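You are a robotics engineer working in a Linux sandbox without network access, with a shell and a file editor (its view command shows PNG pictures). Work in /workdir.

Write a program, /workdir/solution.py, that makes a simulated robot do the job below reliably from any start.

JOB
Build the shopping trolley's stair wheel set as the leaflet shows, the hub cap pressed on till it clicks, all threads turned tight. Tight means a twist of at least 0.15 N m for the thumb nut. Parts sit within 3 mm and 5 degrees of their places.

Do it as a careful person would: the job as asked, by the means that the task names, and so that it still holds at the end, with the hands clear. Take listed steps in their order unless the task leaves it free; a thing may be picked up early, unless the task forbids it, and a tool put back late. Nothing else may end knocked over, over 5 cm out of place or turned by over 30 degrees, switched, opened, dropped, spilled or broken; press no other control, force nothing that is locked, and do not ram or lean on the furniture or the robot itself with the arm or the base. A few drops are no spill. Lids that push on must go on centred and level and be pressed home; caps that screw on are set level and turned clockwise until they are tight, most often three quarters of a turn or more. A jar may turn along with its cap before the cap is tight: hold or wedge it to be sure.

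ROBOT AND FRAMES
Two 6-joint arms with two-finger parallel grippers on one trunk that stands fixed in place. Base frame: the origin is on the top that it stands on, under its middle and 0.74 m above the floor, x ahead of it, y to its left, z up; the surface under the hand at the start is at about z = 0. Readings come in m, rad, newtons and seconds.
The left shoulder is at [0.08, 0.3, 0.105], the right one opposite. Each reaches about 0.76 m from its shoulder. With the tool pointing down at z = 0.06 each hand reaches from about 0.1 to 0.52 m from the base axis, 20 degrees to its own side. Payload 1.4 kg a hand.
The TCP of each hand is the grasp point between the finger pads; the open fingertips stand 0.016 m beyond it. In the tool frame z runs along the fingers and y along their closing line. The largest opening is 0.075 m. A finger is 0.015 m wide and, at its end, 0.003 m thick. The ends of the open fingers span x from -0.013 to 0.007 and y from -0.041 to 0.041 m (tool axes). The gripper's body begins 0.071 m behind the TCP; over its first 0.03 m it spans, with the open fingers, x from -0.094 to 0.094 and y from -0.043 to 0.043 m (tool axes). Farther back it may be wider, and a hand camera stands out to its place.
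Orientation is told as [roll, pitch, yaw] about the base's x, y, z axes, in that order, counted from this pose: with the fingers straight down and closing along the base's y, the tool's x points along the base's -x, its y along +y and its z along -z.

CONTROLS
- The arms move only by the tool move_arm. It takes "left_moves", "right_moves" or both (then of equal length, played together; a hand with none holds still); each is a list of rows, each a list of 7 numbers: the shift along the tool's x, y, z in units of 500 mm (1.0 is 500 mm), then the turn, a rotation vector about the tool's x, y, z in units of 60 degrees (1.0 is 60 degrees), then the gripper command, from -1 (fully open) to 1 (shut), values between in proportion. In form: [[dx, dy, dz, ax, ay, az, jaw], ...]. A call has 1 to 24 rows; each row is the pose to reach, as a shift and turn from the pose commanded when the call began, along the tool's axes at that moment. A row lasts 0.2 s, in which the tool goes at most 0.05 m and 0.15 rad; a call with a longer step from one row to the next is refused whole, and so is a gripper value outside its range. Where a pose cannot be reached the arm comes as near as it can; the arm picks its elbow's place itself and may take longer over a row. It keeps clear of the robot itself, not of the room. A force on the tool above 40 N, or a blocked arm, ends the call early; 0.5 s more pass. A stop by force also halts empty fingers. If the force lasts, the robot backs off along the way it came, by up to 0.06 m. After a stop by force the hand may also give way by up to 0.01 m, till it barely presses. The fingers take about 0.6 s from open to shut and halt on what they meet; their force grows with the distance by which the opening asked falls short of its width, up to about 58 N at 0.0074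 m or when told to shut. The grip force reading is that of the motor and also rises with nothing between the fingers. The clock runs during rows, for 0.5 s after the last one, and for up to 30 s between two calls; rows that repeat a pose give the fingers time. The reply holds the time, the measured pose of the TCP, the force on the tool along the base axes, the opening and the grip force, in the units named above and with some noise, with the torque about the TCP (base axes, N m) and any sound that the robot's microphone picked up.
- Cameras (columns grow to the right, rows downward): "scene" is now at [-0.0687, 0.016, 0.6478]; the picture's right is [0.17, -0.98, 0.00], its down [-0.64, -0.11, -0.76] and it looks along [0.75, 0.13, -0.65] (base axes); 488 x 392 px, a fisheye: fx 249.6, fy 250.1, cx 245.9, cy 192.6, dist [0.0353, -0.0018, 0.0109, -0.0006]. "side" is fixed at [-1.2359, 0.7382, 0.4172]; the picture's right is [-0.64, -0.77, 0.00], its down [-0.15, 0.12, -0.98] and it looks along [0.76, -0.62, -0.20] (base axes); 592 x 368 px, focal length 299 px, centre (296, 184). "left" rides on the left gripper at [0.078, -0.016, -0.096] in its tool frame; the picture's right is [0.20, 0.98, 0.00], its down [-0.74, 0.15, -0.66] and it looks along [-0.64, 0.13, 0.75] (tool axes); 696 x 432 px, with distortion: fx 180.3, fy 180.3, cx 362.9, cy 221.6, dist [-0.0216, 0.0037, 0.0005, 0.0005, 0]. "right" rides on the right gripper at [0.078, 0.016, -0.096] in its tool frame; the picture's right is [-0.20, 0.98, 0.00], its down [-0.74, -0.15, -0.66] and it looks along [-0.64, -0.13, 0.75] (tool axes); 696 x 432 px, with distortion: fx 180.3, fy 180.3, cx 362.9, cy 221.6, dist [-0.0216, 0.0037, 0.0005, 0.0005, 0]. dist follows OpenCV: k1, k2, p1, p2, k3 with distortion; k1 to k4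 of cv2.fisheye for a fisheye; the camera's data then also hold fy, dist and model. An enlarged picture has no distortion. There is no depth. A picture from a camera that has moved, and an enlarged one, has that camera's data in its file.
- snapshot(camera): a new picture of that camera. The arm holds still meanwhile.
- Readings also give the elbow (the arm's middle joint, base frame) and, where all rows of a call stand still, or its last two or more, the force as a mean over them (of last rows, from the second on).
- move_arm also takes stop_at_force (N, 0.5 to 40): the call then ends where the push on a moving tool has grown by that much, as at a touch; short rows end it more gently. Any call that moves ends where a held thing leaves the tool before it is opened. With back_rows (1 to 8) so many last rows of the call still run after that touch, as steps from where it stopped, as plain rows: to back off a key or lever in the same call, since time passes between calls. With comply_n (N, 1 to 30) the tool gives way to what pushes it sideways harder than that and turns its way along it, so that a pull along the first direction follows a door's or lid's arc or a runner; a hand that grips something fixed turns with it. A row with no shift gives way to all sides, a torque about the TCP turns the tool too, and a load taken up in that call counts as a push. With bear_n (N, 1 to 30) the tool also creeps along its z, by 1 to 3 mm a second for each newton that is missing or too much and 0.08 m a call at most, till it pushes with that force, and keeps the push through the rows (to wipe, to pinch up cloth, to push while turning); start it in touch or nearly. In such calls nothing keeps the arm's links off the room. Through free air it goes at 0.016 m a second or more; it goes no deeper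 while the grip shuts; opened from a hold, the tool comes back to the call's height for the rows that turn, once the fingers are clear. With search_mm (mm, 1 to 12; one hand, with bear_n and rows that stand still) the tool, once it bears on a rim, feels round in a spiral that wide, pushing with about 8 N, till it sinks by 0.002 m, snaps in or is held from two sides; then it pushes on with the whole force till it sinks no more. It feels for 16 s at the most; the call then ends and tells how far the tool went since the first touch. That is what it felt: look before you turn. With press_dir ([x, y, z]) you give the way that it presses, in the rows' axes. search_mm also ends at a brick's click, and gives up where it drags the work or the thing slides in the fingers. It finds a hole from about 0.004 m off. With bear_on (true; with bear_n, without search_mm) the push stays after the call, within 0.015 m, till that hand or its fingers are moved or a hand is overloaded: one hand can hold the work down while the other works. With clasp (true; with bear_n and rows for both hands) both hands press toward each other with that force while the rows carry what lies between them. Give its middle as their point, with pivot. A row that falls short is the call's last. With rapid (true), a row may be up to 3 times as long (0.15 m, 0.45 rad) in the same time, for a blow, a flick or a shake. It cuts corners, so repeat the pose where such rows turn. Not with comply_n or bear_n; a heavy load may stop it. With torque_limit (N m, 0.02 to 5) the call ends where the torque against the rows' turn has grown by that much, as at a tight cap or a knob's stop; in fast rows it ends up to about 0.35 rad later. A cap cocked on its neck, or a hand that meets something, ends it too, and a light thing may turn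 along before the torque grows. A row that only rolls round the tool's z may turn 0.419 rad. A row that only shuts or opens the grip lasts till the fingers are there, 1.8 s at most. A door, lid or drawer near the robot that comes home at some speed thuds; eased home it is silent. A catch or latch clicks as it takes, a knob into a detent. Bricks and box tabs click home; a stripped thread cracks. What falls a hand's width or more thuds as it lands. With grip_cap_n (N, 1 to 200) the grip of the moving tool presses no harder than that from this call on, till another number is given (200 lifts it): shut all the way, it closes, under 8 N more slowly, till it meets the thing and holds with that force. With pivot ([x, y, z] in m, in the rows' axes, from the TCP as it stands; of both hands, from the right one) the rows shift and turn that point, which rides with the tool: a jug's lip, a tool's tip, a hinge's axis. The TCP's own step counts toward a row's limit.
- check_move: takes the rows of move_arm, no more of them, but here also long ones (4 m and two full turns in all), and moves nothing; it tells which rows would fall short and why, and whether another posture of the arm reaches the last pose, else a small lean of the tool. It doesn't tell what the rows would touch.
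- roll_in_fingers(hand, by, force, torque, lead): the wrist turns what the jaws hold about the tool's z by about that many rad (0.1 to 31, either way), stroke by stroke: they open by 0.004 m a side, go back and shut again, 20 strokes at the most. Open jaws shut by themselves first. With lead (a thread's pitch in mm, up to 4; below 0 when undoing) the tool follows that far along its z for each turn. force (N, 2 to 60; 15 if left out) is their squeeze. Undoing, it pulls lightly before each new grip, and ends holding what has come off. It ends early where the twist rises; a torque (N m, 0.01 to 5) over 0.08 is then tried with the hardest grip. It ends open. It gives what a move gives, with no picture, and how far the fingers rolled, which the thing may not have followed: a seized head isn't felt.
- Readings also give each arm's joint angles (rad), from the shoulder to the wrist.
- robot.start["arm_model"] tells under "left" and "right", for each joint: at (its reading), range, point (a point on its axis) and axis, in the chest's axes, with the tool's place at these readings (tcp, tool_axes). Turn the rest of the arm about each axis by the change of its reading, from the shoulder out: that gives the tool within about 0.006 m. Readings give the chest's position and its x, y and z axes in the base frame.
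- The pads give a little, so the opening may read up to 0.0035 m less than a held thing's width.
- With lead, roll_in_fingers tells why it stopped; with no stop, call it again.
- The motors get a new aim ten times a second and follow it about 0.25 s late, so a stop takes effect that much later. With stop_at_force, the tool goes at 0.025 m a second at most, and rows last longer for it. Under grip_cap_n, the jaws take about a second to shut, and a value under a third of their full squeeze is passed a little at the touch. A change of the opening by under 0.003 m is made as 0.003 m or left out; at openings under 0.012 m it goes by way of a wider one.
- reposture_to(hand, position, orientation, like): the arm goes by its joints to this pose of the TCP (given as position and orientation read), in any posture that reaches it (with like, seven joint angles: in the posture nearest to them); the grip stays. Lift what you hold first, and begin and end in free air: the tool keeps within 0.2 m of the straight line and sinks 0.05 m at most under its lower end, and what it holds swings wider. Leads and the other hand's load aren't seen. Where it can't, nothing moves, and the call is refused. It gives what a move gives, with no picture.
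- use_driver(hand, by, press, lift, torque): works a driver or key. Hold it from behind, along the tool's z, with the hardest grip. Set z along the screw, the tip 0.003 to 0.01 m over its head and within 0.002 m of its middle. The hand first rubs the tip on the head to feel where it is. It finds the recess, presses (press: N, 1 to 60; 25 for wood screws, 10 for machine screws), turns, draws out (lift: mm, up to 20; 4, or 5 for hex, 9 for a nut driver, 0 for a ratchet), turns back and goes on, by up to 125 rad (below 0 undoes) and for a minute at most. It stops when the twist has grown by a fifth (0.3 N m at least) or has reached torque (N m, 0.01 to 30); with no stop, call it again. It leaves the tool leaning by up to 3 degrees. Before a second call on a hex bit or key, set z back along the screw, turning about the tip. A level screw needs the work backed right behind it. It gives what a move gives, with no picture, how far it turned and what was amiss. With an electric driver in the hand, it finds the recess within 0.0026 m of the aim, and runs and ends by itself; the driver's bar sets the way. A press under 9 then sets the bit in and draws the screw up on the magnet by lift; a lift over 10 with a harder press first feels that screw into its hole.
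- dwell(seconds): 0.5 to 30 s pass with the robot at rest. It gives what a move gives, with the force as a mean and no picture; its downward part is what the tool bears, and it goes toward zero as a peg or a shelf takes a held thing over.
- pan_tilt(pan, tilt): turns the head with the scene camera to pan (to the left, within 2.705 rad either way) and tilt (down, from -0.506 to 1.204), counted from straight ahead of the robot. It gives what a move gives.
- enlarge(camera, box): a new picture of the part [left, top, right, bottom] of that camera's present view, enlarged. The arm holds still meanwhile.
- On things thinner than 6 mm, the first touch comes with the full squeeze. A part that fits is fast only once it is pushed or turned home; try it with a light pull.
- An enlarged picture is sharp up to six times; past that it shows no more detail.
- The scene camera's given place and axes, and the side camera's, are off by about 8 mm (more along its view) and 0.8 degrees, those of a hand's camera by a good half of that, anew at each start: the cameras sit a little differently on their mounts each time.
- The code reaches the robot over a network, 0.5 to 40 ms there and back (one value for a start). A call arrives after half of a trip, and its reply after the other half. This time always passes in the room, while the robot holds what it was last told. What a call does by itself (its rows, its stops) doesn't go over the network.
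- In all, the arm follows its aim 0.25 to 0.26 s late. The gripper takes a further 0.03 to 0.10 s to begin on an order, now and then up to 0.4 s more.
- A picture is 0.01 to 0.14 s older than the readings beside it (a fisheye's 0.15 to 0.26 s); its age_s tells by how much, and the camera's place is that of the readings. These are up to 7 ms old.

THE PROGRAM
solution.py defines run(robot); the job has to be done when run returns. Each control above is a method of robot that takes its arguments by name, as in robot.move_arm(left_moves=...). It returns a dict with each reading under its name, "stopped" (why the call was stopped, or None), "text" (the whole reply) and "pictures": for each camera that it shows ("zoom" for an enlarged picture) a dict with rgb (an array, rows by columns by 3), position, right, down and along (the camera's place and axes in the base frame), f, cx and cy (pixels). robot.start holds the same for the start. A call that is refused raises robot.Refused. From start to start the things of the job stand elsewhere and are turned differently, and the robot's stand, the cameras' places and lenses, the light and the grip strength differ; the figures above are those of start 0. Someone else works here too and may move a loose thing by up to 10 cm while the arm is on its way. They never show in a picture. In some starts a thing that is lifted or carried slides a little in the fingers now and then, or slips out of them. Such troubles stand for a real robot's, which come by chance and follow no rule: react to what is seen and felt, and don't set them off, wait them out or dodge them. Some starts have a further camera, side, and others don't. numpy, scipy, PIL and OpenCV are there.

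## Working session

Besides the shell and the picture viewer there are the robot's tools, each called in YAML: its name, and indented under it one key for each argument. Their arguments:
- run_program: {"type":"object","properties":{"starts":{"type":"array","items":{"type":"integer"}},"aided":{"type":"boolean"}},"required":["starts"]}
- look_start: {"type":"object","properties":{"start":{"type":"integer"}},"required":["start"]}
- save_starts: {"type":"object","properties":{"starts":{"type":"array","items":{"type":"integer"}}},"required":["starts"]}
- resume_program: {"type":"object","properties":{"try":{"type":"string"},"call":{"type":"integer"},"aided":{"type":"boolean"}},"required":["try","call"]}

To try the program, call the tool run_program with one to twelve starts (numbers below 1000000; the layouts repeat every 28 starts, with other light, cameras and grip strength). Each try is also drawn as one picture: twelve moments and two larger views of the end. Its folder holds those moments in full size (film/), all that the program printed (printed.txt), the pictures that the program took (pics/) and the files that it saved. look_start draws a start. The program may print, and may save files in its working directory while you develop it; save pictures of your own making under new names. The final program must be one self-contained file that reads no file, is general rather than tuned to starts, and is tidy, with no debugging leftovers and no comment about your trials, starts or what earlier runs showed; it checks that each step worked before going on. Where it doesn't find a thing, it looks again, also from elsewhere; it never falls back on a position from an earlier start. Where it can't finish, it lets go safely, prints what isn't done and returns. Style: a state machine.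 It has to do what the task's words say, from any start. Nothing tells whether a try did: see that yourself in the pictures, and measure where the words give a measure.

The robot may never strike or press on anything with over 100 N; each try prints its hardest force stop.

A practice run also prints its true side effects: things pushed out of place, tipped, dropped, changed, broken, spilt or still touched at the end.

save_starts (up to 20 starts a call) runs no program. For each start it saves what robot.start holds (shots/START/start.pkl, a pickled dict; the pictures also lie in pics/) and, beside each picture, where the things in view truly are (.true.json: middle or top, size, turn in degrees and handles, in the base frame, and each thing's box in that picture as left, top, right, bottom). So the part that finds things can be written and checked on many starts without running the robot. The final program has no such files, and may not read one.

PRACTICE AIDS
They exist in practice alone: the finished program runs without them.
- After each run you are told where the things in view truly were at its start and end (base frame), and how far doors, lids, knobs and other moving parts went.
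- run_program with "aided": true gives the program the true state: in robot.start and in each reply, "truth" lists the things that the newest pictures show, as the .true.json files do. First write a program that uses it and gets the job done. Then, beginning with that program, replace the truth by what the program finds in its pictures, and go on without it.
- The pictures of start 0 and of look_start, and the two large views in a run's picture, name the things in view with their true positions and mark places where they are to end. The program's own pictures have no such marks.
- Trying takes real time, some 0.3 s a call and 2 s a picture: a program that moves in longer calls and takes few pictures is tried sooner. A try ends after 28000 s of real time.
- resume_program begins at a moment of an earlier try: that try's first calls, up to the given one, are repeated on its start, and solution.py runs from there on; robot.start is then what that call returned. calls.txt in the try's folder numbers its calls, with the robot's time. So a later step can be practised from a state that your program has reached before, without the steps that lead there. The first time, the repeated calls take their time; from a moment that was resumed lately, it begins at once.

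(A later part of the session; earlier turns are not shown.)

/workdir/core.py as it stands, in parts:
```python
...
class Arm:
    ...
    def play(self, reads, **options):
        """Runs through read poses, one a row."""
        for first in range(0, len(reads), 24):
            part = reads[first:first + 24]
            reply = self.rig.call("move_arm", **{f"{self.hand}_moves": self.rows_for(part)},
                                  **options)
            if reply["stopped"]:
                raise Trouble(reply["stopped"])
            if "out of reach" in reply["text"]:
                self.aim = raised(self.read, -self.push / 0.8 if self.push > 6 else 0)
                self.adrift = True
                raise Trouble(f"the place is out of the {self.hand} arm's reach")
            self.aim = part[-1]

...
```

run_program:
  starts: [200,201,202,203,204,205,206,207,208,209,210,211]
  aided: true

```text
start 200: the program ran to its end; ended at 403 s after 362 calls; force stops 0; side effects: none; picture: runs/040_start200/film.png
truly, at the start (base frame, m): axle plate middle [0.241, 0.31, 0.032], turned -79.0 degrees; spacer tube middle [0.111, 0.008, 0.033], turned 163.0 degrees; brass bush middle [0.155, 0.152, 0.033], turned 163.0 degrees; trolley wheel middle [0.255, 0.454, 0.02], turned 154.0 degrees; brass bush middle [0.141, 0.106, 0.033], turned 163.0 degrees; trolley wheel middle [0.176, 0.582, 0.02], turned -150.0 degrees; brass bush middle [0.127, 0.06, 0.033], turned 163.0 degrees; trolley wheel middle [0.462, 0.565, 0.02], turned 160.0 degrees; outer plate middle [0.362, 0.141, 0.01], turned -100.0 degrees; thumb nut middle [0.378, 0.489, 0.009], turned -149.0 degrees; thumb nut middle [0.34, 0.441, 0.009], turned 169.0 degrees; thumb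 nut middle [0.414, 0.335, 0.009], turned 175.0 degrees; hub cap middle [0.383, -0.024, 0.008], turned -162.0 degrees; centre post middle [0.42, -0.305, 0.04], turned 180.0 degrees; flan mould middle [0.35, -0.26, 0.025], turned 180.0 degrees; carrying knob middle [0.43, -0.22, 0.011], turned -180.0 degrees
truly, at the end (base frame, m): axle plate middle [0.287, 0.309, 0.032], turned -84.0 degrees; spacer tube middle [0.272, 0.307, 0.028], turned -111.0 degrees; brass bush middle [0.331, 0.313, 0.028], turned -134.0 degrees; trolley wheel middle [0.255, 0.454, 0.02], turned 154.0 degrees; brass bush middle [0.236, 0.356, 0.028], turned -108.0 degrees; trolley wheel middle [0.176, 0.582, 0.02], turned -150.0 degrees; brass bush middle [0.247, 0.253, 0.028], turned 35.0 degrees; trolley wheel middle [0.462, 0.565, 0.02], turned 160.0 degrees; outer plate middle [0.362, 0.141, 0.01], turned -100.0 degrees; thumb nut middle [0.378, 0.489, 0.009], turned -149.0 degrees; thumb nut middle [0.34, 0.441, 0.009], turned 169.0 degrees; thumb nut middle [0.414, 0.335, 0.009], turned 175.0 degrees; hub cap middle [0.383, -0.024, 0.008], turned -162.0 degrees; peg board middle [0.132, 0.077, 0.012], turned -107.0 degrees; leaflet middle [0.564, 0.267, 0.133], turned -86.0 degrees; centre post middle [0.42, -0.305, 0.04], turned 180.0 degrees
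In 'bring': DEV DROP.

start 201: the program ran to its end; ended at 396 s after 367 calls; force stops 0; side effects: none; picture: runs/040_start201/film.png
truly, at the start (base frame, m): axle plate middle [0.26, 0.314, 0.032], turned -86.0 degrees; spacer tube middle [0.262, 0.021, 0.033], turned 178.0 degrees; brass bush middle [0.266, 0.171, 0.033], turned 178.0 degrees; trolley wheel middle [0.261, 0.44, 0.02], turned -176.0 degrees; brass bush middle [0.265, 0.123, 0.033], turned 178.0 degrees; trolley wheel middle [0.149, 0.601, 0.02], turned 151.0 degrees; brass bush middle [0.264, 0.075, 0.033], turned 178.0 degrees; trolley wheel middle [0.36, 0.556, 0.02], turned 149.0 degrees; outer plate middle [0.377, 0.103, 0.01], turned -82.0 degrees; thumb nut middle [0.399, 0.343, 0.009], turned -164.0 degrees; thumb nut middle [0.41, 0.278, 0.009], turned 145.0 degrees; thumb nut middle [0.38, 0.438, 0.009], turned 158.0 degrees; hub cap middle [0.306, -0.055, 0.008], turned -170.0 degrees; centre post middle [0.42, -0.305, 0.04], turned 180.0 degrees; flan mould middle [0.35, -0.26, 0.025], turned 180.0 degrees; carrying knob middle [0.43, -0.22, 0.011], turned -180.0 degrees
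truly, at the end (base frame, m): axle plate middle [0.261, 0.314, 0.032], turned -86.0 degrees; spacer tube middle [0.246, 0.313, 0.028], turned -124.0 degrees; brass bush middle [0.306, 0.317, 0.028], turned -145.0 degrees; trolley wheel middle [0.261, 0.44, 0.02], turned -176.0 degrees; brass bush middle [0.22, 0.259, 0.028], turned -32.0 degrees; trolley wheel middle [0.149, 0.601, 0.02], turned 151.0 degrees; brass bush middle [0.213, 0.363, 0.028], turned -113.0 degrees; trolley wheel middle [0.36, 0.556, 0.02], turned 149.0 degrees; outer plate middle [0.377, 0.103, 0.01], turned -82.0 degrees; thumb nut middle [0.399, 0.343, 0.009], turned -164.0 degrees; thumb nut middle [0.41, 0.278, 0.009], turned 145.0 degrees; thumb nut middle [0.38, 0.438, 0.009], turned 158.0 degrees; hub cap middle [0.306, -0.055, 0.008], turned -170.0 degrees; peg board middle [0.263, 0.093, 0.012], turned -92.0 degrees; leaflet middle [0.583, 0.322, 0.133], turned -84.0 degrees; centre post middle [0.42, -0.305, 0.04], turned 180.0 degrees
In 'bring': DEV DROP.

start 202: the program ran to its end; ended at 407 s after 373 calls; force stops 0; side effects: none; picture: runs/040_start202/film.png
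truly, at the start (base frame, m): axle plate middle [0.343, 0.195, 0.032], turned -97.0 degrees; spacer tube middle [0.103, 0.005, 0.033], turned 169.0 degrees; brass bush middle [0.131, 0.153, 0.033], turned 169.0 degrees; trolley wheel middle [0.168, 0.383, 0.02], turned -179.0 degrees; brass bush middle [0.122, 0.106, 0.033], turned 169.0 degrees; trolley wheel middle [0.125, 0.496, 0.02], turned 160.0 degrees; brass bush middle [0.113, 0.059, 0.033], turned 169.0 degrees; trolley wheel middle [0.316, 0.521, 0.02], turned -152.0 degrees; outer plate middle [0.262, 0.007, 0.01], turned -103.0 degrees; thumb nut middle [0.316, 0.388, 0.009], turned -159.0 degrees; thumb nut middle [0.26, 0.348, 0.009], turned -151.0 degrees; thumb nut middle [0.409, 0.316, 0.009], turned 164.0 degrees; hub cap middle [0.436, 0.018, 0.008], turned 170.0 degrees; flan mould middle [0.35, -0.27, 0.025], turned 180.0 degrees; carrying knob middle [0.43, -0.32, 0.011], turned -180.0 degrees; flan mould middle [0.35, -0.36, 0.025], turned 180.0 degrees
truly, at the end (base frame, m): axle plate middle [0.343, 0.196, 0.032], turned -97.0 degrees; spacer tube middle [0.328, 0.197, 0.028], turned -129.0 degrees; brass bush middle [0.305, 0.252, 0.028], turned -138.0 degrees; trolley wheel middle [0.168, 0.383, 0.02], turned -179.0 degrees; brass bush middle [0.388, 0.19, 0.028], turned 3.0 degrees; trolley wheel middle [0.125, 0.496, 0.02], turned 160.0 degrees; brass bush middle [0.293, 0.149, 0.028], turned -164.0 degrees; trolley wheel middle [0.316, 0.521, 0.02], turned -152.0 degrees; outer plate middle [0.262, 0.007, 0.01], turned -103.0 degrees; thumb nut middle [0.316, 0.388, 0.009], turned -159.0 degrees; thumb nut middle [0.26, 0.348, 0.009], turned -151.0 degrees; thumb nut middle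 [0.409, 0.316, 0.009], turned 164.0 degrees; hub cap middle [0.436, 0.018, 0.008], turned 170.0 degrees; leaflet middle [0.589, 0.332, 0.133], turned -98.0 degrees; peg board middle [0.117, 0.076, 0.012], turned -101.0 degrees; flan mould middle [0.35, -0.27, 0.025], turned 180.0 degrees
In 'bring': DEV DROP.
In 'stand_up': stopped in row 3 (left hand): the held thing left the tool; the commanded pose is now the measured one.

start 203: the program ran to its end; ended at 392 s after 359 calls; force stops 0; side effects: none; picture: runs/040_start203/film.png
truly, at the start (base frame, m): axle plate middle [0.268, 0.325, 0.032], turned -85.0 degrees; spacer tube middle [0.192, 0.022, 0.033], turned 157.0 degrees; brass bush middle [0.252, 0.159, 0.033], turned 157.0 degrees; trolley wheel middle [0.206, 0.478, 0.02], turned -171.0 degrees; brass bush middle [0.233, 0.115, 0.033], turned 157.0 degrees; trolley wheel middle [0.178, 0.614, 0.02], turned 173.0 degrees; brass bush middle [0.214, 0.071, 0.033], turned 157.0 degrees; trolley wheel middle [0.427, 0.551, 0.02], turned 170.0 degrees; outer plate middle [0.373, 0.102, 0.01], turned -87.0 degrees; thumb nut middle [0.317, 0.473, 0.009], turned -168.0 degrees; thumb nut middle [0.385, 0.386, 0.009], turned 156.0 degrees; thumb nut middle [0.334, 0.525, 0.009], turned 171.0 degrees; hub cap middle [0.479, 0.052, 0.008], turned -159.0 degrees; centre post middle [0.42, -0.305, 0.04], turned 180.0 degrees; flan mould middle [0.35, -0.26, 0.025], turned 180.0 degrees; carrying knob middle [0.43, -0.22, 0.011], turned -180.0 degrees
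truly, at the end (base frame, m): axle plate middle [0.268, 0.325, 0.032], turned -85.0 degrees; spacer tube middle [0.253, 0.324, 0.028], turned -129.0 degrees; brass bush middle [0.229, 0.269, 0.028], turned 130.0 degrees; trolley wheel middle [0.206, 0.478, 0.02], turned -171.0 degrees; brass bush middle [0.313, 0.329, 0.028], turned -172.0 degrees; trolley wheel middle [0.178, 0.614, 0.02], turned 173.0 degrees; brass bush middle [0.218, 0.373, 0.028], turned -121.0 degrees; trolley wheel middle [0.427, 0.551, 0.02], turned 170.0 degrees; outer plate middle [0.373, 0.102, 0.01], turned -87.0 degrees; thumb nut middle [0.317, 0.473, 0.009], turned -168.0 degrees; thumb nut middle [0.385, 0.386, 0.009], turned 156.0 degrees; thumb nut middle [0.334, 0.525, 0.009], turned 171.0 degrees; hub cap middle [0.479, 0.052, 0.008], turned -159.0 degrees; peg board middle [0.22, 0.087, 0.012], turned -114.0 degrees; leaflet middle [0.598, 0.386, 0.133], turned -93.0 degrees; centre post middle [0.42, -0.305, 0.04], turned 180.0 degrees
In 'bring': DEV DROP.

start 204: the program ran to its end; ended at 432 s after 414 calls; force stops 0; side effects: none; picture: runs/040_start204/film.png
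truly, at the start (base frame, m): axle plate middle [0.229, 0.309, 0.032], turned -111.0 degrees; spacer tube middle [0.197, 0.039, 0.033], turned -164.0 degrees; brass bush middle [0.156, 0.183, 0.033], turned -164.0 degrees; trolley wheel middle [0.263, 0.488, 0.02], turned -178.0 degrees; brass bush middle [0.169, 0.137, 0.033], turned -164.0 degrees; trolley wheel middle [0.219, 0.598, 0.02], turned -160.0 degrees; brass bush middle [0.182, 0.091, 0.033], turned -164.0 degrees; trolley wheel middle [0.406, 0.576, 0.02], turned 179.0 degrees; outer plate middle [0.338, 0.126, 0.01], turned -89.0 degrees; thumb nut middle [0.376, 0.455, 0.009], turned -168.0 degrees; thumb nut middle [0.377, 0.301, 0.009], turned -174.0 degrees; thumb nut middle [0.43, 0.434, 0.009], turned 168.0 degrees; hub cap middle [0.294, 0.009, 0.008], turned 143.0 degrees; centre post middle [0.42, -0.305, 0.04], turned 180.0 degrees; flan mould middle [0.35, -0.26, 0.025], turned 180.0 degrees; carrying knob middle [0.43, -0.22, 0.011], turned -180.0 degrees
truly, at the end (base frame, m): axle plate middle [0.278, 0.317, 0.032], turned -92.0 degrees; spacer tube middle [0.263, 0.318, 0.028], turned -93.0 degrees; brass bush middle [0.234, 0.371, 0.028], turned -107.0 degrees; trolley wheel middle [0.263, 0.488, 0.02], turned -178.0 degrees; brass bush middle [0.323, 0.316, 0.028], turned 63.0 degrees; trolley wheel middle [0.219, 0.598, 0.02], turned -160.0 degrees; brass bush middle [0.23, 0.266, 0.028], turned -113.0 degrees; trolley wheel middle [0.406, 0.576, 0.02], turned 179.0 degrees; outer plate middle [0.338, 0.126, 0.01], turned -89.0 degrees; thumb nut middle [0.376, 0.455, 0.009], turned -168.0 degrees; thumb nut middle [0.377, 0.301, 0.009], turned -174.0 degrees; thumb nut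 middle [0.43, 0.434, 0.009], turned 168.0 degrees; hub cap middle [0.294, 0.009, 0.008], turned 143.0 degrees; leaflet middle [0.578, 0.374, 0.133], turned -94.0 degrees; peg board middle [0.177, 0.109, 0.012], turned -74.0 degrees; centre post middle [0.42, -0.305, 0.04], turned 180.0 degrees
In 'bring': DEV DROP.
In 'grasp': something is in the left hand's way.

start 205: the program ran to its end; ended at 501 s after 489 calls; force stops 0; side effects: none; picture: runs/040_start205/film.png
truly, at the start (base frame, m): axle plate middle [0.254, 0.312, 0.032], turned -77.0 degrees; spacer tube middle [0.258, 0.037, 0.033], turned -174.0 degrees; brass bush middle [0.242, 0.186, 0.033], turned -174.0 degrees; trolley wheel middle [0.259, 0.455, 0.02], turned 177.0 degrees; brass bush middle [0.247, 0.138, 0.033], turned -174.0 degrees; trolley wheel middle [0.249, 0.567, 0.02], turned 167.0 degrees; brass bush middle [0.252, 0.091, 0.033], turned -174.0 degrees; trolley wheel middle [0.414, 0.548, 0.02], turned 176.0 degrees; outer plate middle [0.386, 0.142, 0.01], turned -96.0 degrees; thumb nut middle [0.372, 0.461, 0.009], turned -167.0 degrees; thumb nut middle [0.43, 0.294, 0.009], turned -179.0 degrees; thumb nut middle [0.386, 0.337, 0.009], turned 166.0 degrees; hub cap middle [0.422, 0.013, 0.008], turned -165.0 degrees; centre post middle [0.42, -0.305, 0.04], turned 180.0 degrees; flan mould middle [0.35, -0.26, 0.025], turned 180.0 degrees; carrying knob middle [0.43, -0.22, 0.011], turned -180.0 degrees
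truly, at the end (base frame, m): axle plate middle [0.284, 0.312, 0.032], turned -88.0 degrees; spacer tube middle [0.268, 0.312, 0.028], turned -116.0 degrees; brass bush middle [0.329, 0.314, 0.028], turned -139.0 degrees; trolley wheel middle [0.259, 0.455, 0.02], turned 177.0 degrees; brass bush middle [0.237, 0.363, 0.028], turned -118.0 degrees; trolley wheel middle [0.249, 0.567, 0.02], turned 167.0 degrees; brass bush middle [0.194, -0.065, 0.007], turned -61.0 degrees; trolley wheel middle [0.414, 0.548, 0.02], turned 176.0 degrees; outer plate middle [0.386, 0.142, 0.01], turned -96.0 degrees; thumb nut middle [0.372, 0.461, 0.009], turned -167.0 degrees; thumb nut middle [0.43, 0.294, 0.009], turned -179.0 degrees; thumb nut middle [0.386, 0.337, 0.009], turned 166.0 degrees; hub cap middle [0.422, 0.013, 0.008], turned -165.0 degrees; leaflet middle [0.604, 0.384, 0.133], turned -97.0 degrees; centre post middle [0.42, -0.305, 0.04], turned 180.0 degrees; flan mould middle [0.35, -0.26, 0.025], turned 180.0 degrees
In 'bring': DEV DROP.
The fallen brass bush does not stand up.
Not done: one brass bush is not put on.

start 206: the program ran to its end; ended at 413 s after 381 calls; force stops 0; side effects: none; picture: runs/040_start206/film.png
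truly, at the start (base frame, m): axle plate middle [0.245, 0.335, 0.032], turned -82.0 degrees; spacer tube middle [0.135, 0.028, 0.033], turned -168.0 degrees; brass bush middle [0.105, 0.175, 0.033], turned -168.0 degrees; trolley wheel middle [0.164, 0.486, 0.02], turned 173.0 degrees; brass bush middle [0.115, 0.128, 0.033], turned -168.0 degrees; trolley wheel middle [0.187, 0.619, 0.02], turned 162.0 degrees; brass bush middle [0.124, 0.081, 0.033], turned -168.0 degrees; trolley wheel middle [0.363, 0.597, 0.02], turned 177.0 degrees; outer plate middle [0.261, 0.163, 0.01], turned -73.0 degrees; thumb nut middle [0.321, 0.513, 0.009], turned 175.0 degrees; thumb nut middle [0.367, 0.379, 0.009], turned 162.0 degrees; thumb nut middle [0.347, 0.327, 0.009], turned -152.0 degrees; hub cap middle [0.287, -0.029, 0.008], turned 168.0 degrees; centre post middle [0.42, -0.305, 0.04], turned 180.0 degrees; flan mould middle [0.35, -0.26, 0.025], turned 180.0 degrees; carrying knob middle [0.43, -0.22, 0.011], turned -180.0 degrees
truly, at the end (base frame, m): axle plate middle [0.25, 0.349, 0.032], turned -76.0 degrees; spacer tube middle [0.236, 0.345, 0.028], turned -76.0 degrees; brass bush middle [0.228, 0.374, 0.014], turned -25.0 degrees; trolley wheel middle [0.164, 0.486, 0.02], turned 173.0 degrees; brass bush middle [0.293, 0.36, 0.028], turned -96.0 degrees; trolley wheel middle [0.187, 0.619, 0.02], turned 162.0 degrees; brass bush middle [0.193, 0.389, 0.028], turned -62.0 degrees; trolley wheel middle [0.363, 0.597, 0.02], turned 177.0 degrees; outer plate middle [0.261, 0.163, 0.01], turned -73.0 degrees; thumb nut middle [0.321, 0.513, 0.009], turned 175.0 degrees; thumb nut middle [0.367, 0.379, 0.009], turned 162.0 degrees; thumb nut middle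 [0.347, 0.327, 0.009], turned -152.0 degrees; hub cap middle [0.287, -0.029, 0.008], turned 168.0 degrees; leaflet middle [0.588, 0.28, 0.133], turned -99.0 degrees; centre post middle [0.42, -0.305, 0.04], turned 180.0 degrees; flan mould middle [0.35, -0.26, 0.025], turned 180.0 degrees
In 'bring': DEV DROP.
In 'grasp': the fingers missed the fallen brass bush.
In 'approach': the fallen brass bush is no longer where it was.
In 'grasp': something is in the left hand's way.
In 'approach': something is in the left hand's way.
In 'approach': something is in the left hand's way.
In 'approach': something is in the left hand's way.
In 'approach': something is in the left hand's way.
Not done: one brass bush is not put on.

start 207: the program ran to its end; ended at 391 s after 376 calls; force stops 0; side effects: none; picture: runs/040_start207/film.png
truly, at the start (base frame, m): axle plate middle [0.244, 0.32, 0.032], turned -89.0 degrees; spacer tube middle [0.196, 0.035, 0.033], turned -172.0 degrees; brass bush middle [0.175, 0.184, 0.033], turned -172.0 degrees; trolley wheel middle [0.191, 0.472, 0.02], turned -159.0 degrees; brass bush middle [0.181, 0.136, 0.033], turned -172.0 degrees; trolley wheel middle [0.18, 0.604, 0.02], turned 159.0 degrees; brass bush middle [0.188, 0.089, 0.033], turned -172.0 degrees; trolley wheel middle [0.401, 0.569, 0.02], turned -168.0 degrees; outer plate middle [0.356, 0.157, 0.01], turned -100.0 degrees; thumb nut middle [0.282, 0.509, 0.009], turned 154.0 degrees; thumb nut middle [0.429, 0.265, 0.009], turned 162.0 degrees; thumb nut middle [0.339, 0.352, 0.009], turned 152.0 degrees; hub cap middle [0.212, -0.036, 0.008], turned -178.0 degrees; centre post middle [0.42, -0.305, 0.04], turned 180.0 degrees; flan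 mould middle [0.35, -0.26, 0.025], turned 180.0 degrees; carrying knob middle [0.43, -0.22, 0.011], turned -180.0 degrees
truly, at the end (base frame, m): axle plate middle [0.256, 0.306, 0.032], turned -89.0 degrees; spacer tube middle [0.24, 0.305, 0.028], turned -111.0 degrees; brass bush middle [0.301, 0.306, 0.028], turned -130.0 degrees; trolley wheel middle [0.191, 0.472, 0.02], turned -159.0 degrees; brass bush middle [0.211, 0.253, 0.028], turned 13.0 degrees; trolley wheel middle [0.18, 0.604, 0.02], turned 159.0 degrees; brass bush middle [0.21, 0.357, 0.028], turned -100.0 degrees; trolley wheel middle [0.401, 0.569, 0.02], turned -168.0 degrees; outer plate middle [0.356, 0.157, 0.01], turned -100.0 degrees; thumb nut middle [0.282, 0.509, 0.009], turned 154.0 degrees; thumb nut middle [0.429, 0.265, 0.009], turned 162.0 degrees; thumb nut middle [0.339, 0.352, 0.009], turned 152.0 degrees; hub cap middle [0.212, -0.036, 0.008], turned -178.0 degrees; peg board middle [0.184, 0.106, 0.012], turned -82.0 degrees; leaflet middle [0.578, 0.404, 0.133], turned -85.0 degrees; centre post middle [0.42, -0.305, 0.04], turned 180.0 degrees
In 'bring': DEV DROP.

start 208: the program ran to its end; ended at 369 s after 328 calls; force stops 0; side effects: none; picture: runs/040_start208/film.png
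truly, at the start (base frame, m): axle plate middle [0.315, 0.29, 0.032], turned -66.0 degrees; spacer tube middle [0.143, 0.006, 0.033], turned 161.0 degrees; brass bush middle [0.192, 0.148, 0.033], turned 161.0 degrees; trolley wheel middle [0.194, 0.455, 0.02], turned 149.0 degrees; brass bush middle [0.176, 0.103, 0.033], turned 161.0 degrees; trolley wheel middle [0.223, 0.59, 0.02], turned 169.0 degrees; brass bush middle [0.161, 0.057, 0.033], turned 161.0 degrees; trolley wheel middle [0.338, 0.557, 0.02], turned -161.0 degrees; outer plate middle [0.365, 0.12, 0.01], turned -90.0 degrees; thumb nut middle [0.31, 0.443, 0.009], turned -175.0 degrees; thumb nut middle [0.377, 0.433, 0.009], turned -178.0 degrees; thumb nut middle [0.42, 0.44, 0.009], turned -180.0 degrees; hub cap middle [0.368, -0.05, 0.008], turned -171.0 degrees; centre post middle [0.42, -0.305, 0.04], turned 180.0 degrees; flan mould middle [0.35, -0.26, 0.025], turned 180.0 degrees; carrying knob middle [0.43, -0.22, 0.011], turned -180.0 degrees
truly, at the end (base frame, m): axle plate middle [0.315, 0.289, 0.032], turned -66.0 degrees; spacer tube middle [0.301, 0.283, 0.028], turned -126.0 degrees; brass bush middle [0.356, 0.308, 0.028], turned -145.0 degrees; trolley wheel middle [0.194, 0.455, 0.02], turned 149.0 degrees; brass bush middle [0.295, 0.224, 0.028], turned 86.0 degrees; trolley wheel middle [0.223, 0.59, 0.02], turned 169.0 degrees; brass bush middle [0.253, 0.319, 0.028], turned -138.0 degrees; trolley wheel middle [0.338, 0.557, 0.02], turned -161.0 degrees; outer plate middle [0.365, 0.12, 0.01], turned -90.0 degrees; thumb nut middle [0.31, 0.443, 0.009], turned -175.0 degrees; thumb nut middle [0.377, 0.433, 0.009], turned -178.0 degrees; thumb nut middle [0.42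, 0.44, 0.009], turned -180.0 degrees; hub cap middle [0.368, -0.05, 0.008], turned -171.0 degrees; peg board middle [0.166, 0.075, 0.012], turned -109.0 degrees; leaflet middle [0.554, 0.39, 0.133], turned -93.0 degrees; flan mould middle [0.26, -0.17, 0.025], turned 180.0 degrees
In 'bring': DEV DROP.

start 209: the program ran to its end; ended at 428 s after 385 calls; force stops 0; side effects: none; picture: runs/040_start209/film.png
truly, at the start (base frame, m): axle plate middle [0.248, 0.327, 0.032], turned -111.0 degrees; spacer tube middle [0.117, 0.021, 0.033], turned 164.0 degrees; brass bush middle [0.159, 0.165, 0.033], turned 164.0 degrees; trolley wheel middle [0.202, 0.482, 0.02], turned 167.0 degrees; brass bush middle [0.145, 0.119, 0.033], turned 164.0 degrees; trolley wheel middle [0.201, 0.587, 0.02], turned 175.0 degrees; brass bush middle [0.132, 0.073, 0.033], turned 164.0 degrees; trolley wheel middle [0.336, 0.619, 0.02], turned -164.0 degrees; outer plate middle [0.339, 0.15, 0.01], turned -84.0 degrees; thumb nut middle [0.357, 0.358, 0.009], turned 178.0 degrees; thumb nut middle [0.331, 0.463, 0.009], turned 159.0 degrees; thumb nut middle [0.427, 0.487, 0.009], turned 178.0 degrees; hub cap middle [0.413, 0.018, 0.008], turned -162.0 degrees; centre post middle [0.42, -0.305, 0.04], turned 180.0 degrees; flan mould middle [0.35, -0.26, 0.025], turned 180.0 degrees; carrying knob middle [0.43, -0.22, 0.011], turned -180.0 degrees
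truly, at the end (base frame, m): axle plate middle [0.294, 0.304, 0.032], turned -94.0 degrees; spacer tube middle [0.279, 0.306, 0.028], turned -46.0 degrees; brass bush middle [0.253, 0.36, 0.028], turned -119.0 degrees; trolley wheel middle [0.202, 0.482, 0.02], turned 167.0 degrees; brass bush middle [0.245, 0.256, 0.028], turned -144.0 degrees; trolley wheel middle [0.201, 0.587, 0.02], turned 175.0 degrees; brass bush middle [0.339, 0.301, 0.028], turned -119.0 degrees; trolley wheel middle [0.336, 0.619, 0.02], turned -164.0 degrees; outer plate middle [0.339, 0.15, 0.01], turned -84.0 degrees; thumb nut middle [0.357, 0.358, 0.009], turned 178.0 degrees; thumb nut middle [0.331, 0.463, 0.009], turned 159.0 degrees; thumb nut middle [0.427, 0.487, 0.009], turned 178.0 degrees; hub cap middle [0.413, 0.018, 0.008], turned -162.0 degrees; leaflet middle [0.574, 0.248, 0.133], turned -85.0 degrees; peg board middle [0.136, 0.091, 0.012], turned -106.0 degrees; centre post middle [0.42, -0.305, 0.04], turned 180.0 degrees
In 'bring': DEV DROP.

start 210: the program ran to its end; ended at 394 s after 365 calls; force stops 0; side effects: none; picture: runs/040_start210/film.png
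truly, at the start (base frame, m): axle plate middle [0.232, 0.306, 0.032], turned -88.0 degrees; spacer tube middle [0.146, 0.036, 0.033], turned -174.0 degrees; brass bush middle [0.13, 0.185, 0.033], turned -174.0 degrees; trolley wheel middle [0.187, 0.468, 0.02], turned -176.0 degrees; brass bush middle [0.135, 0.137, 0.033], turned -174.0 degrees; trolley wheel middle [0.242, 0.609, 0.02], turned -166.0 degrees; brass bush middle [0.141, 0.09, 0.033], turned -174.0 degrees; trolley wheel middle [0.373, 0.538, 0.02], turned 168.0 degrees; outer plate middle [0.386, 0.146, 0.01], turned -108.0 degrees; thumb nut middle [0.265, 0.421, 0.009], turned 167.0 degrees; thumb nut middle [0.416, 0.381, 0.009], turned -174.0 degrees; thumb nut middle [0.434, 0.319, 0.009], turned 167.0 degrees; hub cap middle [0.232, 0.092, 0.008], turned 148.0 degrees; centre post middle [0.42, -0.305, 0.04], turned 180.0 degrees; flan mould middle [0.35, -0.26, 0.025], turned 180.0 degrees; carrying knob middle [0.43, -0.22, 0.011], turned -180.0 degrees
truly, at the end (base frame, m): axle plate middle [0.277, 0.306, 0.032], turned -89.0 degrees; spacer tube middle [0.262, 0.305, 0.028], turned 85.0 degrees; brass bush middle [0.322, 0.307, 0.028], turned -131.0 degrees; trolley wheel middle [0.187, 0.468, 0.02], turned -176.0 degrees; brass bush middle [0.231, 0.357, 0.028], turned -89.0 degrees; trolley wheel middle [0.242, 0.609, 0.02], turned -166.0 degrees; brass bush middle [0.233, 0.254, 0.028], turned -121.0 degrees; trolley wheel middle [0.373, 0.538, 0.02], turned 168.0 degrees; outer plate middle [0.386, 0.146, 0.01], turned -108.0 degrees; thumb nut middle [0.265, 0.421, 0.009], turned 167.0 degrees; thumb nut middle [0.416, 0.381, 0.009], turned -174.0 degrees; thumb nut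 middle [0.434, 0.319, 0.009], turned 167.0 degrees; hub cap middle [0.232, 0.058, 0.008], turned -178.0 degrees; peg board middle [0.139, 0.108, 0.012], turned -84.0 degrees; leaflet middle [0.586, 0.216, 0.133], turned -90.0 degrees; centre post middle [0.42, -0.305, 0.04], turned 180.0 degrees
In 'bring': DEV DROP.

start 211: the program ran to its end; ended at 422 s after 396 calls; force stops 0; side effects: none; picture: runs/040_start211/film.png
truly, at the start (base frame, m): axle plate middle [0.244, 0.303, 0.032], turned -89.0 degrees; spacer tube middle [0.164, 0.038, 0.033], turned 167.0 degrees; brass bush middle [0.199, 0.184, 0.033], turned 167.0 degrees; trolley wheel middle [0.248, 0.445, 0.02], turned -149.0 degrees; brass bush middle [0.188, 0.137, 0.033], turned 167.0 degrees; trolley wheel middle [0.127, 0.452, 0.02], turned 160.0 degrees; brass bush middle [0.176, 0.091, 0.033], turned 167.0 degrees; trolley wheel middle [0.277, 0.587, 0.02], turned -157.0 degrees; outer plate middle [0.324, 0.141, 0.01], turned -87.0 degrees; thumb nut middle [0.345, 0.465, 0.009], turned 167.0 degrees; thumb nut middle [0.404, 0.376, 0.009], turned 167.0 degrees; thumb nut middle [0.411, 0.426, 0.009], turned -150.0 degrees; hub cap middle [0.286, -0.047, 0.008], turned 167.0 degrees; centre post middle [0.42, -0.305, 0.04], turned 180.0 degrees; flan mould middle [0.35, -0.26, 0.025], turned 180.0 degrees; carrying knob middle [0.43, -0.22, 0.011], turned -180.0 degrees
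truly, at the end (base frame, m): axle plate middle [0.264, 0.309, 0.032], turned -88.0 degrees; spacer tube middle [0.248, 0.308, 0.028], turned -124.0 degrees; brass bush middle [0.309, 0.309, 0.028], turned -153.0 degrees; trolley wheel middle [0.248, 0.445, 0.02], turned -149.0 degrees; brass bush middle [0.217, 0.359, 0.028], turned -107.0 degrees; trolley wheel middle [0.127, 0.452, 0.02], turned 160.0 degrees; brass bush middle [0.22, 0.255, 0.028], turned 15.0 degrees; trolley wheel middle [0.277, 0.587, 0.02], turned -157.0 degrees; outer plate middle [0.325, 0.14, 0.01], turned -88.0 degrees; thumb nut middle [0.345, 0.465, 0.009], turned 167.0 degrees; thumb nut middle [0.404, 0.376, 0.009], turned 167.0 degrees; thumb nut middle [0.411, 0.426, 0.009], turned -150.0 degrees; hub cap middle [0.286, -0.047, 0.008], turned 167.0 degrees; peg board middle [0.18, 0.108, 0.012], turned -103.0 degrees; leaflet middle [0.585, 0.409, 0.133], turned -84.0 degrees; centre post middle [0.42, -0.305, 0.04], turned 180.0 degrees
In 'bring': DEV DROP.
```

```bash
cd /workdir; awk '/DROPPED/{f=1} f' runs/040_start205/dev.txt | grep -E "STATE (stand_up|grasp)|PRINT|clearing|set down|DROPPED|verified| part |held" | cut -c1-140 | head -50; grep -c check_move runs/040_start205/calls.txt
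```

```text
[253 274s] DROPPED at [234.2  221.51 127.54] hub [255.96 313.2 ]
[253 274s] PRINT In 'bring': DEV DROP.
[265 282s] verified True fallen brass bush T(-13,3,3.8|z-3 y82)
[272 290s] part T(-13,2,1.8|z-3 y82) grip 3.3976207669266163 0.0
[272 290s] STATE grasp fallen brass bush
[278 297s]   fit 126 sight_held<grasp match 0.90 n 43 step [ 1.63 -0.05 -0.86  0.    1.04 -0.34] sd [0.44 0.12 0.64 0.7  0.51 0.27]
[278 297s] STATE stand_up fallen brass bush
[281 297s] clearing [ 179.82  -60.41    0.     -0.     -0.   -151.83]
[286 307s] set down [  0.05  -0.16   1.16   0.05   0.2  179.94] push 0.9
[298 317s] part T(-15,2,2.3|z-3 y29) grip 1.2510328411325196 0.0
[298 317s] STATE grasp fallen brass bush
[304 324s]   fit 133 sight_held<grasp match 0.97 n 36 step [ 2.01 -0.08 -1.86  0.    1.12 -0.34] sd [0.4  0.16 0.58 0.7  0.56 0.45]
[304 324s] STATE stand_up fallen brass bush
[307 324s] clearing [ 179.82  -60.41    0.     -0.     -0.   -151.83]
[312 331s] set down [ 0.39  0.47  1.74 -0.   -0.05 -0.06] push 0.6
[323 340s] part T(-15,2,2.6|z-3 y28) grip 1.2512037042901616 0.0
[323 340s] STATE grasp fallen brass bush
[328 346s]   fit 140 sight_held<grasp match 0.97 n 35 step [ 1.67 -0.08 -1.06 -0.    1.13 -0.34] sd [0.41 0.16 0.58 0.7  0.55 0.45]
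[328 346s] STATE stand_up fallen brass bush
[331 346s] clearing [ 179.82  -60.41    0.     -0.     -0.   -151.83]
[336 353s] set down [-0.19  0.12  1.59 -0.05  0.02  0.17] push -0.2
[347 362s] part T(-15,2,2.4|z-3 y28) grip 1.2512857794422871 0.0
[347 362s] STATE grasp fallen brass bush
[353 369s]   fit 147 sight_held<grasp match 0.97 n 35 step [ 1.41 -0.07 -1.78  0.    1.06 -0.58] sd [0.41 0.16 0.58 0.7  0.56 0.45]
[353 369s] STATE stand_up fallen brass bush
[356 369s] clearing [ 179.82  -60.41    0.     -0.     -0.   -151.83]
[360 375s] set down [-0.97 -0.67  1.42 -0.18  0.08  0.15] push -1.2
[370 383s] part T(-16,2,2.3|z-3 y28) grip 1.2549700137877335 0.0
[370 383s] STATE grasp fallen brass bush
[375 390s]   fit 154 sight_held<grasp match 0.97 n 35 step [ 1.2  -0.06 -1.71  0.    1.23 -0.01] sd [0.4  0.16 0.57 0.7  0.55 0.44]
[375 390s] STATE stand_up fallen brass bush
[378 390s] clearing [ 179.82  -60.41    0.     -0.     -0.   -151.83]
[387 400s] set down [ 0.92  1.75  6.36  0.4  -0.04 -0.1 ] push 9.9
[395 407s] part T(-16,1,2.5|z-3 y28) grip 1.2577160148370747 0.0
[395 407s] STATE grasp fallen brass bush
[401 414s]   fit 161 sight_held<grasp match 1.00 n 38 step [ 2.06 -0.12 -1.63  0.    1.28 -0.49] sd [0.4  0.16 0.57 0.7  0.55 0.44]
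[401 414s] STATE stand_up fallen brass bush
[404 414s] clearing [ 179.82  -60.41    0.     -0.     -0.   -151.83]
[408 420s] set down [ 0.48  0.74  1.23  0.02 -0.06  0.04] push 0.5
[418 428s] part T(-16,2,2.3|z-3 y28) grip 1.2527129489781488 0.0
[418 428s] STATE grasp fallen brass bush
[424 435s]   fit 168 sight_held<grasp match 0.97 n 35 step [ 2.09 -0.05 -1.72  0.    1.25 -0.21] sd [0.4  0.16 0.58 0.7  0.55 0.45]
[424 435s] STATE stand_up fallen brass bush
[427 435s] clearing [ 179.82  -60.41    0.     -0.     -0.   -151.83]
[435 444s] set down [ 0.67  0.86  3.42  0.42 -0.37  0.05] push -0.1
[444 452s] part T(-15,2,3.9|z-3 y28) grip 1.2536822859025043 0.0
[444 452s] STATE grasp fallen brass bush
[450 459s]   fit 175 sight_held<grasp match 0.97 n 36 step [ 1.12 -0.06 -0.84 -0.    0.05 -0.43] sd [0.41 0.14 0.58 0.7  0.55 0.37]
[450 459s] STATE stand_up fallen brass bush
[453 459s] clearing [ 179.82  -60.41    0.     -0.     -0.   -151.83]
77
```

```bash
cd /workdir; awk '/DROPPED/{f=1} f' runs/040_start206/dev.txt | sed -E 's/ sd \[.*//; s/  +/ /g; s/\[ /[/g; s/ \]/]/g; s/move_arm/mv/' | grep -Ev "detect<|foot|check:" | awk '/STATE approach fallen/{g=1} g || /verified|DROPPED/' | cut -c1-130 | head -90
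```

```text
[165 202s] DROPPED at [226.6 311.17 127.43] hub [242.32 363.01]
[177 211s] verified True fallen brass bush T(-0,1,3.1|z4 y86)
[261 295s] STATE approach fallen brass bush
[263 301s] mv 24 [213.8 400.4 130.1] F [0.4, 0.6, 0.0] M [0.07, -0.02, 0.05] w 31.8 0.0 
[264 304s] mv 8 [223.5 393.9 59.6] F [0.0, 0.2, 1.2] M [-0.03, 0.03, 0.01] w 31.8 0.0 
[265 304s] fit 112 sight<sight_twice match 0.81 n 56 step [3.6 0.53 5.2 0. 3.32 -1.17]
[265 304s] fit 113 sight<sight_twice match 0.93 n 64 step [-1.15 -0.66 -4.25 0. -0.2 -0.61]
[265 304s] fit 114 sight<sight_twice match 0.93 n 64 step [1.24 -0.09 0.27 0. 0.11 -0.66]
[266 305s] mv 2 [228.3 397.8 49.4] F [0.4, 0.6, 4.4] M [-0.18, -0.04, 0.02] w 31.8 0.0 
[267 306s] mv 3 [228.3 397.8 48.8] F [-0.3, 0.1, 7.8] M [-0.17, -0.12, 0.03] w 31.8 0.1 
[268 307s] mv 3 [228.1 397.7 47.6] F [0.7, 0.4, 7.6] M [-0.17, -0.09, 0.01] w 31.9 0.1 
[269 308s] mv 3 [228. 398.2 46.5] F [0.5, 0.8, 7.8] M [-0.13, -0.07, 0.06] w 31.9 0.7 
[270 309s] mv 3 [227.6 398.1 46.2] F [1.0, 1.5, 9.2] M [-0.21, -0.13, 0.07] w 31.9 0.6 
[271 310s] mv 3 [227.4 397.7 46.] F [0.3, 1.9, 10.5] M [-0.24, -0.25, 0.04] w 31.9 0.4 
[272 312s] mv 3 [227. 397. 45.9] F [1.4, 4.3, 11.5] M [-0.28, -0.21, 0.06] w 32.0 0.9 
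[273 312s] fit 115 sight<sight_twice match 0.81 n 56 step [-0.37 2.87 4.2 -0. 3.89 -0.71]
[273 312s] fit 116 sight<sight_twice match 0.88 n 61 step [-4.36 1.82 -3.59 -0. -2.01 0.12]
[273 312s] fit 117 sight<sight_twice match 0.84 n 58 step [-1.73 2.38 0.93 -0. -1.7 0.08]
[273 312s] part T(-2,1,3.9|z4 y86) grip 2.6293624245757554 0.0
[273 312s] STATE grasp fallen brass bush
[274 314s] mv 6 [232.9 402.6 35.3] F [0.5, 0.5, 5.1] M [-0.03, 0.05, 0.01] w 32.0 0.7 
[275 315s] mv 5 [221.2 390.8 23.5] F [0.8, 0.1, 2.7] M [0.04, -0.01, 0.01] w 31.8 0.0 
[276 316s] mv 2 [220.4 391.1 23.7] F [-0.2, -0.7, 0.5] M [0.11, -0.08, 0.03] w 31.8 0.1 
[277 317s] mv 1 {'grip_cap_n': 50} [219.7 391.1 24.2] F [1.6, -0.4, 3.1] M [0.05, -0.04, -0.01] w 19.8 51.6 
[277 317s] PRINT In 'grasp': the fingers missed the fallen brass bush.
[277 317s] STATE recover fallen brass bush
[278 318s] mv 4 [220.5 391.9 24.3] F [-0.4, 0.3, 0.8] M [0.04, -0.03, -0.02] w 19.8 51.1 
[279 319s] mv 2 [220.6 392. 24.3] F [0.2, 0.4, 0.0] M [0.0, -0.03, 0.01] w 19.8 50.9 
[280 320s] mv 1 [220.6 392.1 24.3] F [1.1, -0.8, -0.1] M [0.02, -0.04, -0.01] w 33.8 0.1 
[281 324s] mv 15 [220.1 391.5 128.5] F [-0.5, 0.0, -1.6] M [0.0, -0.03, 0.02] w 33.8 0.1 
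[282 325s] mv 2 [385.8 -300.5 424.8] F [0.4, -0.2, 0.6] M [0.0, -0.01, 0.01] w 75.0 0.0 
[282 325s] STATE choose fallen brass bush
[282 325s] STATE approach fallen brass bush
[287 327s] mv 5 [220. 381.1 60.6] F [-0.1, 0.7, 0.5] M [-0.01, 0.03, -0.04] w 33.8 0.1 
[288 327s] fit 118 sight<sight_twice match 0.36 n 20 step [-11.1 9.36 -0.18 0. -3.77 7.9]
[288 327s] fit 119 sight<sight_twice match 0.45 n 25 step [-14.49 12.71 0.46 -0. -1.43 -7.97]
[288 327s] fit 120 sight<sight_twice match 0.48 n 31 step [-14.2 7.27 -0.37 0. 0.8 -7.82]
[289 328s] dwell {'seconds': 0.7} [219.9 381.1 60.6] F [0.5, 1.2, 0.2] M [-0.02, 0.01, -0.01] w 33.8 0.0 
[290 328s] fit 121 sight<sight_twice match 0.40 n 19 step [-16.41 10.12 -0.53 -0. 0.17 0.34]
[290 328s] fit 122 sight<sight_twice match 0.46 n 30 step [-12.32 9.82 0.15 -0. -2.23 3.19]
[290 328s] fit 123 sight<sight_twice match 0.39 n 25 step [-13.81 7.35 0.42 -0. -1.38 -7.5]
[290 328s] PRINT In 'approach': the fallen brass bush is no longer where it was.
[290 328s] STATE recover fallen brass bush
[291 330s] mv 2 [219.6 381.6 60.3] F [-0.6, 0.0, 0.5] M [-0.04, 0.01, 0.0] w 33.8 0.0 
[292 331s] mv 2 [219.6 381.6 60.3] F [-1.0, 0.8, -0.5] M [0.03, -0.02, 0.02] w 33.8 0.0 
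[293 332s] mv 1 [219.6 381.6 60.3] F [-0.9, 0.1, -0.7] M [0.0, 0.0, 0.02] w 47.9 0.0 
[294 334s] mv 10 [219.3 381. 127.6] F [-1.1, -0.1, -0.4] M [-0.01, 0.0, 0.0] w 47.9 0.1 
[295 335s] mv 2 [385.8 -300.5 424.8] F [0.7, 0.3, -0.2] M [0.02, -0.04, 0.0] w 75.0 0.1 
[295 335s] STATE choose fallen brass bush
[295 335s] STATE search 
[296 340s] mv 24 [221.1 378.4 127.6] F [-0.9, -0.3, -1.0] M [0.02, -0.01, 0.03] w 74.8 0.1 
[297 341s] mv 1 [221.1 378.5 127.6] F [-0.9, -0.7, -1.5] M [-0.03, -0.01, -0.04] w 74.8 0.1 
[299 341s] leads [('brass', 'T(-0,0,5.0|z7 y28)'), ('falle', 'T(2,2,-7.0|z7 y65)'), ('falle', 'T(2,2,-7.0|z7 y65)')]
[299 341s] STATE choose 
[299 341s] STATE verify 
[299 341s] STATE choose 
[299 341s] STATE verify 
[301 343s] mv 2 [220.8 378.9 127.7] F [2.0, 0.5, 0.4] M [-0.05, 0.03, 0.04] w 74.8 0.0 
[302 343s] fit 134 sight<verify match 0.68 n 38 step [-0. 0.74 1.91 -0. -5.79 0.39]
[302 343s] fit 135 sight<verify match 0.64 n 37 step [0.48 -0.3 -2.97 0. -0.53 0.37]
[302 343s] fit 136 sight<verify match 0.66 n 38 step [-0.19 0.22 -0.03 0. -2.04 0.54]
[303 343s] fit 137 sight<verify match 0.67 n 38 step [-0.18 0.42 2.47 -0. -5. -0.19]
[303 343s] fit 138 sight<verify match 0.72 n 42 step [0.32 -0.54 -2.56 0. 1.71 -0.77]
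[303 343s] fit 139 sight<verify match 0.69 n 40 step [0.08 -0.13 -0.33 0. -2.18 -0.31]
[303 343s] verified True fallen brass bush T(-0,1,-0.3|z7 y65)
[303 343s] STATE choose 
[303 343s] STATE approach fallen brass bush
[308 348s] mv 16 [211.5 378.1 59.9] F [2.7, -0.7, 2.3] M [-0.02, 0.09, 0.07] w 59.8 0.0 
[309 348s] fit 140 sight<sight_twice match 0.72 n 21 step [-0.99 -1.51 0.03 0. 0.07 -0.73]
[309 348s] fit 141 sight<sight_twice match 0.65 n 24 step [1.67 -3.11 -2.76 0. -1.1 0.56]
[309 348s] fit 142 sight<sight_twice match 0.68 n 25 step [0.69 1.67 1.22 -0. -0.8 0.4]
[310 349s] mv 2 [211.2 378.9 45.7] F [-0.7, 0.6, 1.0] M [-0.01, 0.04, -0.05] w 59.8 0.1 
[311 349s] fit 143 sight<sight_twice match 0.81 n 22 step [-1.95 -0.96 0.65 0. -0.76 -0.73]
[311 349s] fit 144 sight<sight_twice match 0.80 n 28 step [1.02 -0.17 -0.8 0. -1.24 -0.34]
[311 349s] fit 145 sight<sight_twice match 0.73 n 27 step [-0.25 1.67 1.02 -0. -0.72 -0.48]
[311 349s] part T(-2,2,1.0|z7 y65) grip -2.0336319090181303 28.0
[311 349s] STATE grasp fallen brass bush
[312 351s] mv 4 [220.3 378.4 39.4] F [-1.9, -0.4, 12.6] M [-0.39, -0.07, -0.1] w 59.8 0.1 
[312 351s] PRINT In 'grasp': something is in the left hand's way.
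[312 351s] STATE recover fallen brass bush
[313 352s] mv 4 [221.5 377.2 40.6] F [-1.5, 0.0, 2.1] M [-0.12, -0.09, -0.06] w 59.8 0.0 
[314 353s] mv 2 [221.6 377. 40.7] F [-1.8, -0.1, 1.6] M [-0.08, 0.01, -0.03] w 59.8 0.1 
[315 354s] mv 1 [221.8 377. 41.1] F [-0.1, -0.6, 0.1] M [-0.01, -0.03, 0.01] w 73.8 0.2 
[316 357s] mv 12 [220.7 375.5 127.9] F [0.1, -0.7, -1.4] M [0.03, -0.03, 0.03] w 73.8 0.0 
[317 358s] mv 2 [385.8 -300.5 424.7] F [-0.9, -0.2, -0.3] M [0.04, 0.01, -0.02] w 75.0 0.0 
[317 358s] STATE choose fallen brass bush
[317 358s] STATE approach fallen brass bush
[325 361s] mv 11 [216.7 378.3 60.5] F [-0.8, 0.3, 0.4] M [-0.01, 0.04, -0.02] w 59.8 0.1 
[326 361s] fit 146 sight<sight_twice match 0.71 n 20 step [0.7 -11.03 1.06 0. 0.49 -0.82]
[326 361s] fit 147 sight<sight_twice match 0.81 n 47 step [2.19 -12.26 -3.3 0. 0.21 -0.71]
```

```bash
cd /workdir; awk '{n=substr($1,2)+0} n>=278 && n<=296' runs/040_start205/dev.txt | grep -E "check:|STATE|clearing" | cut -c1-260; grep -n "\.laid\|righted" src/*.py
```

```text
[278 297s] STATE bring fallen brass bush
[278 297s] STATE stand_up fallen brass bush
[279 297s]   check: left hand would fall short: row 1 (row 1: joint 4 at its end (1 is at the shoulder); short by 0.169 m and 0.82 rad; another posture of the arm reaches the last pose)
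[281 297s] clearing [ 179.82  -60.41    0.     -0.     -0.   -151.83]
[288 310s] STATE choose fallen brass bush
[288 310s] STATE approach fallen brass bush
[289 310s]   check: left hand would fall short: row 4 (row 4: the arm would meet the robot's body; short by 0.01 m and 0.0 rad; no clear posture reaches the last pose from here; it does with the tool turned by [-0.175, -
src/60_bench.py:256:            ways = [(1.0, STEEP_GRIP)] * part.laid + [
src/70_job.py:25:        self.troubles = self.tries = self.regrips = self.righted = 0
src/70_job.py:168:        self.part = min(parts, key=lambda thing: (not thing.laid, thing.kind.lies,
src/70_job.py:176:        grips = list(islice(self.grips_with_room(), 1 if part.laid else 1 + self.troubles))
src/70_job.py:231:        self.righted += 1
src/70_job.py:232:        if self.righted > 8:
src/70_job.py:239:        part.laid = part.kind.lies
```

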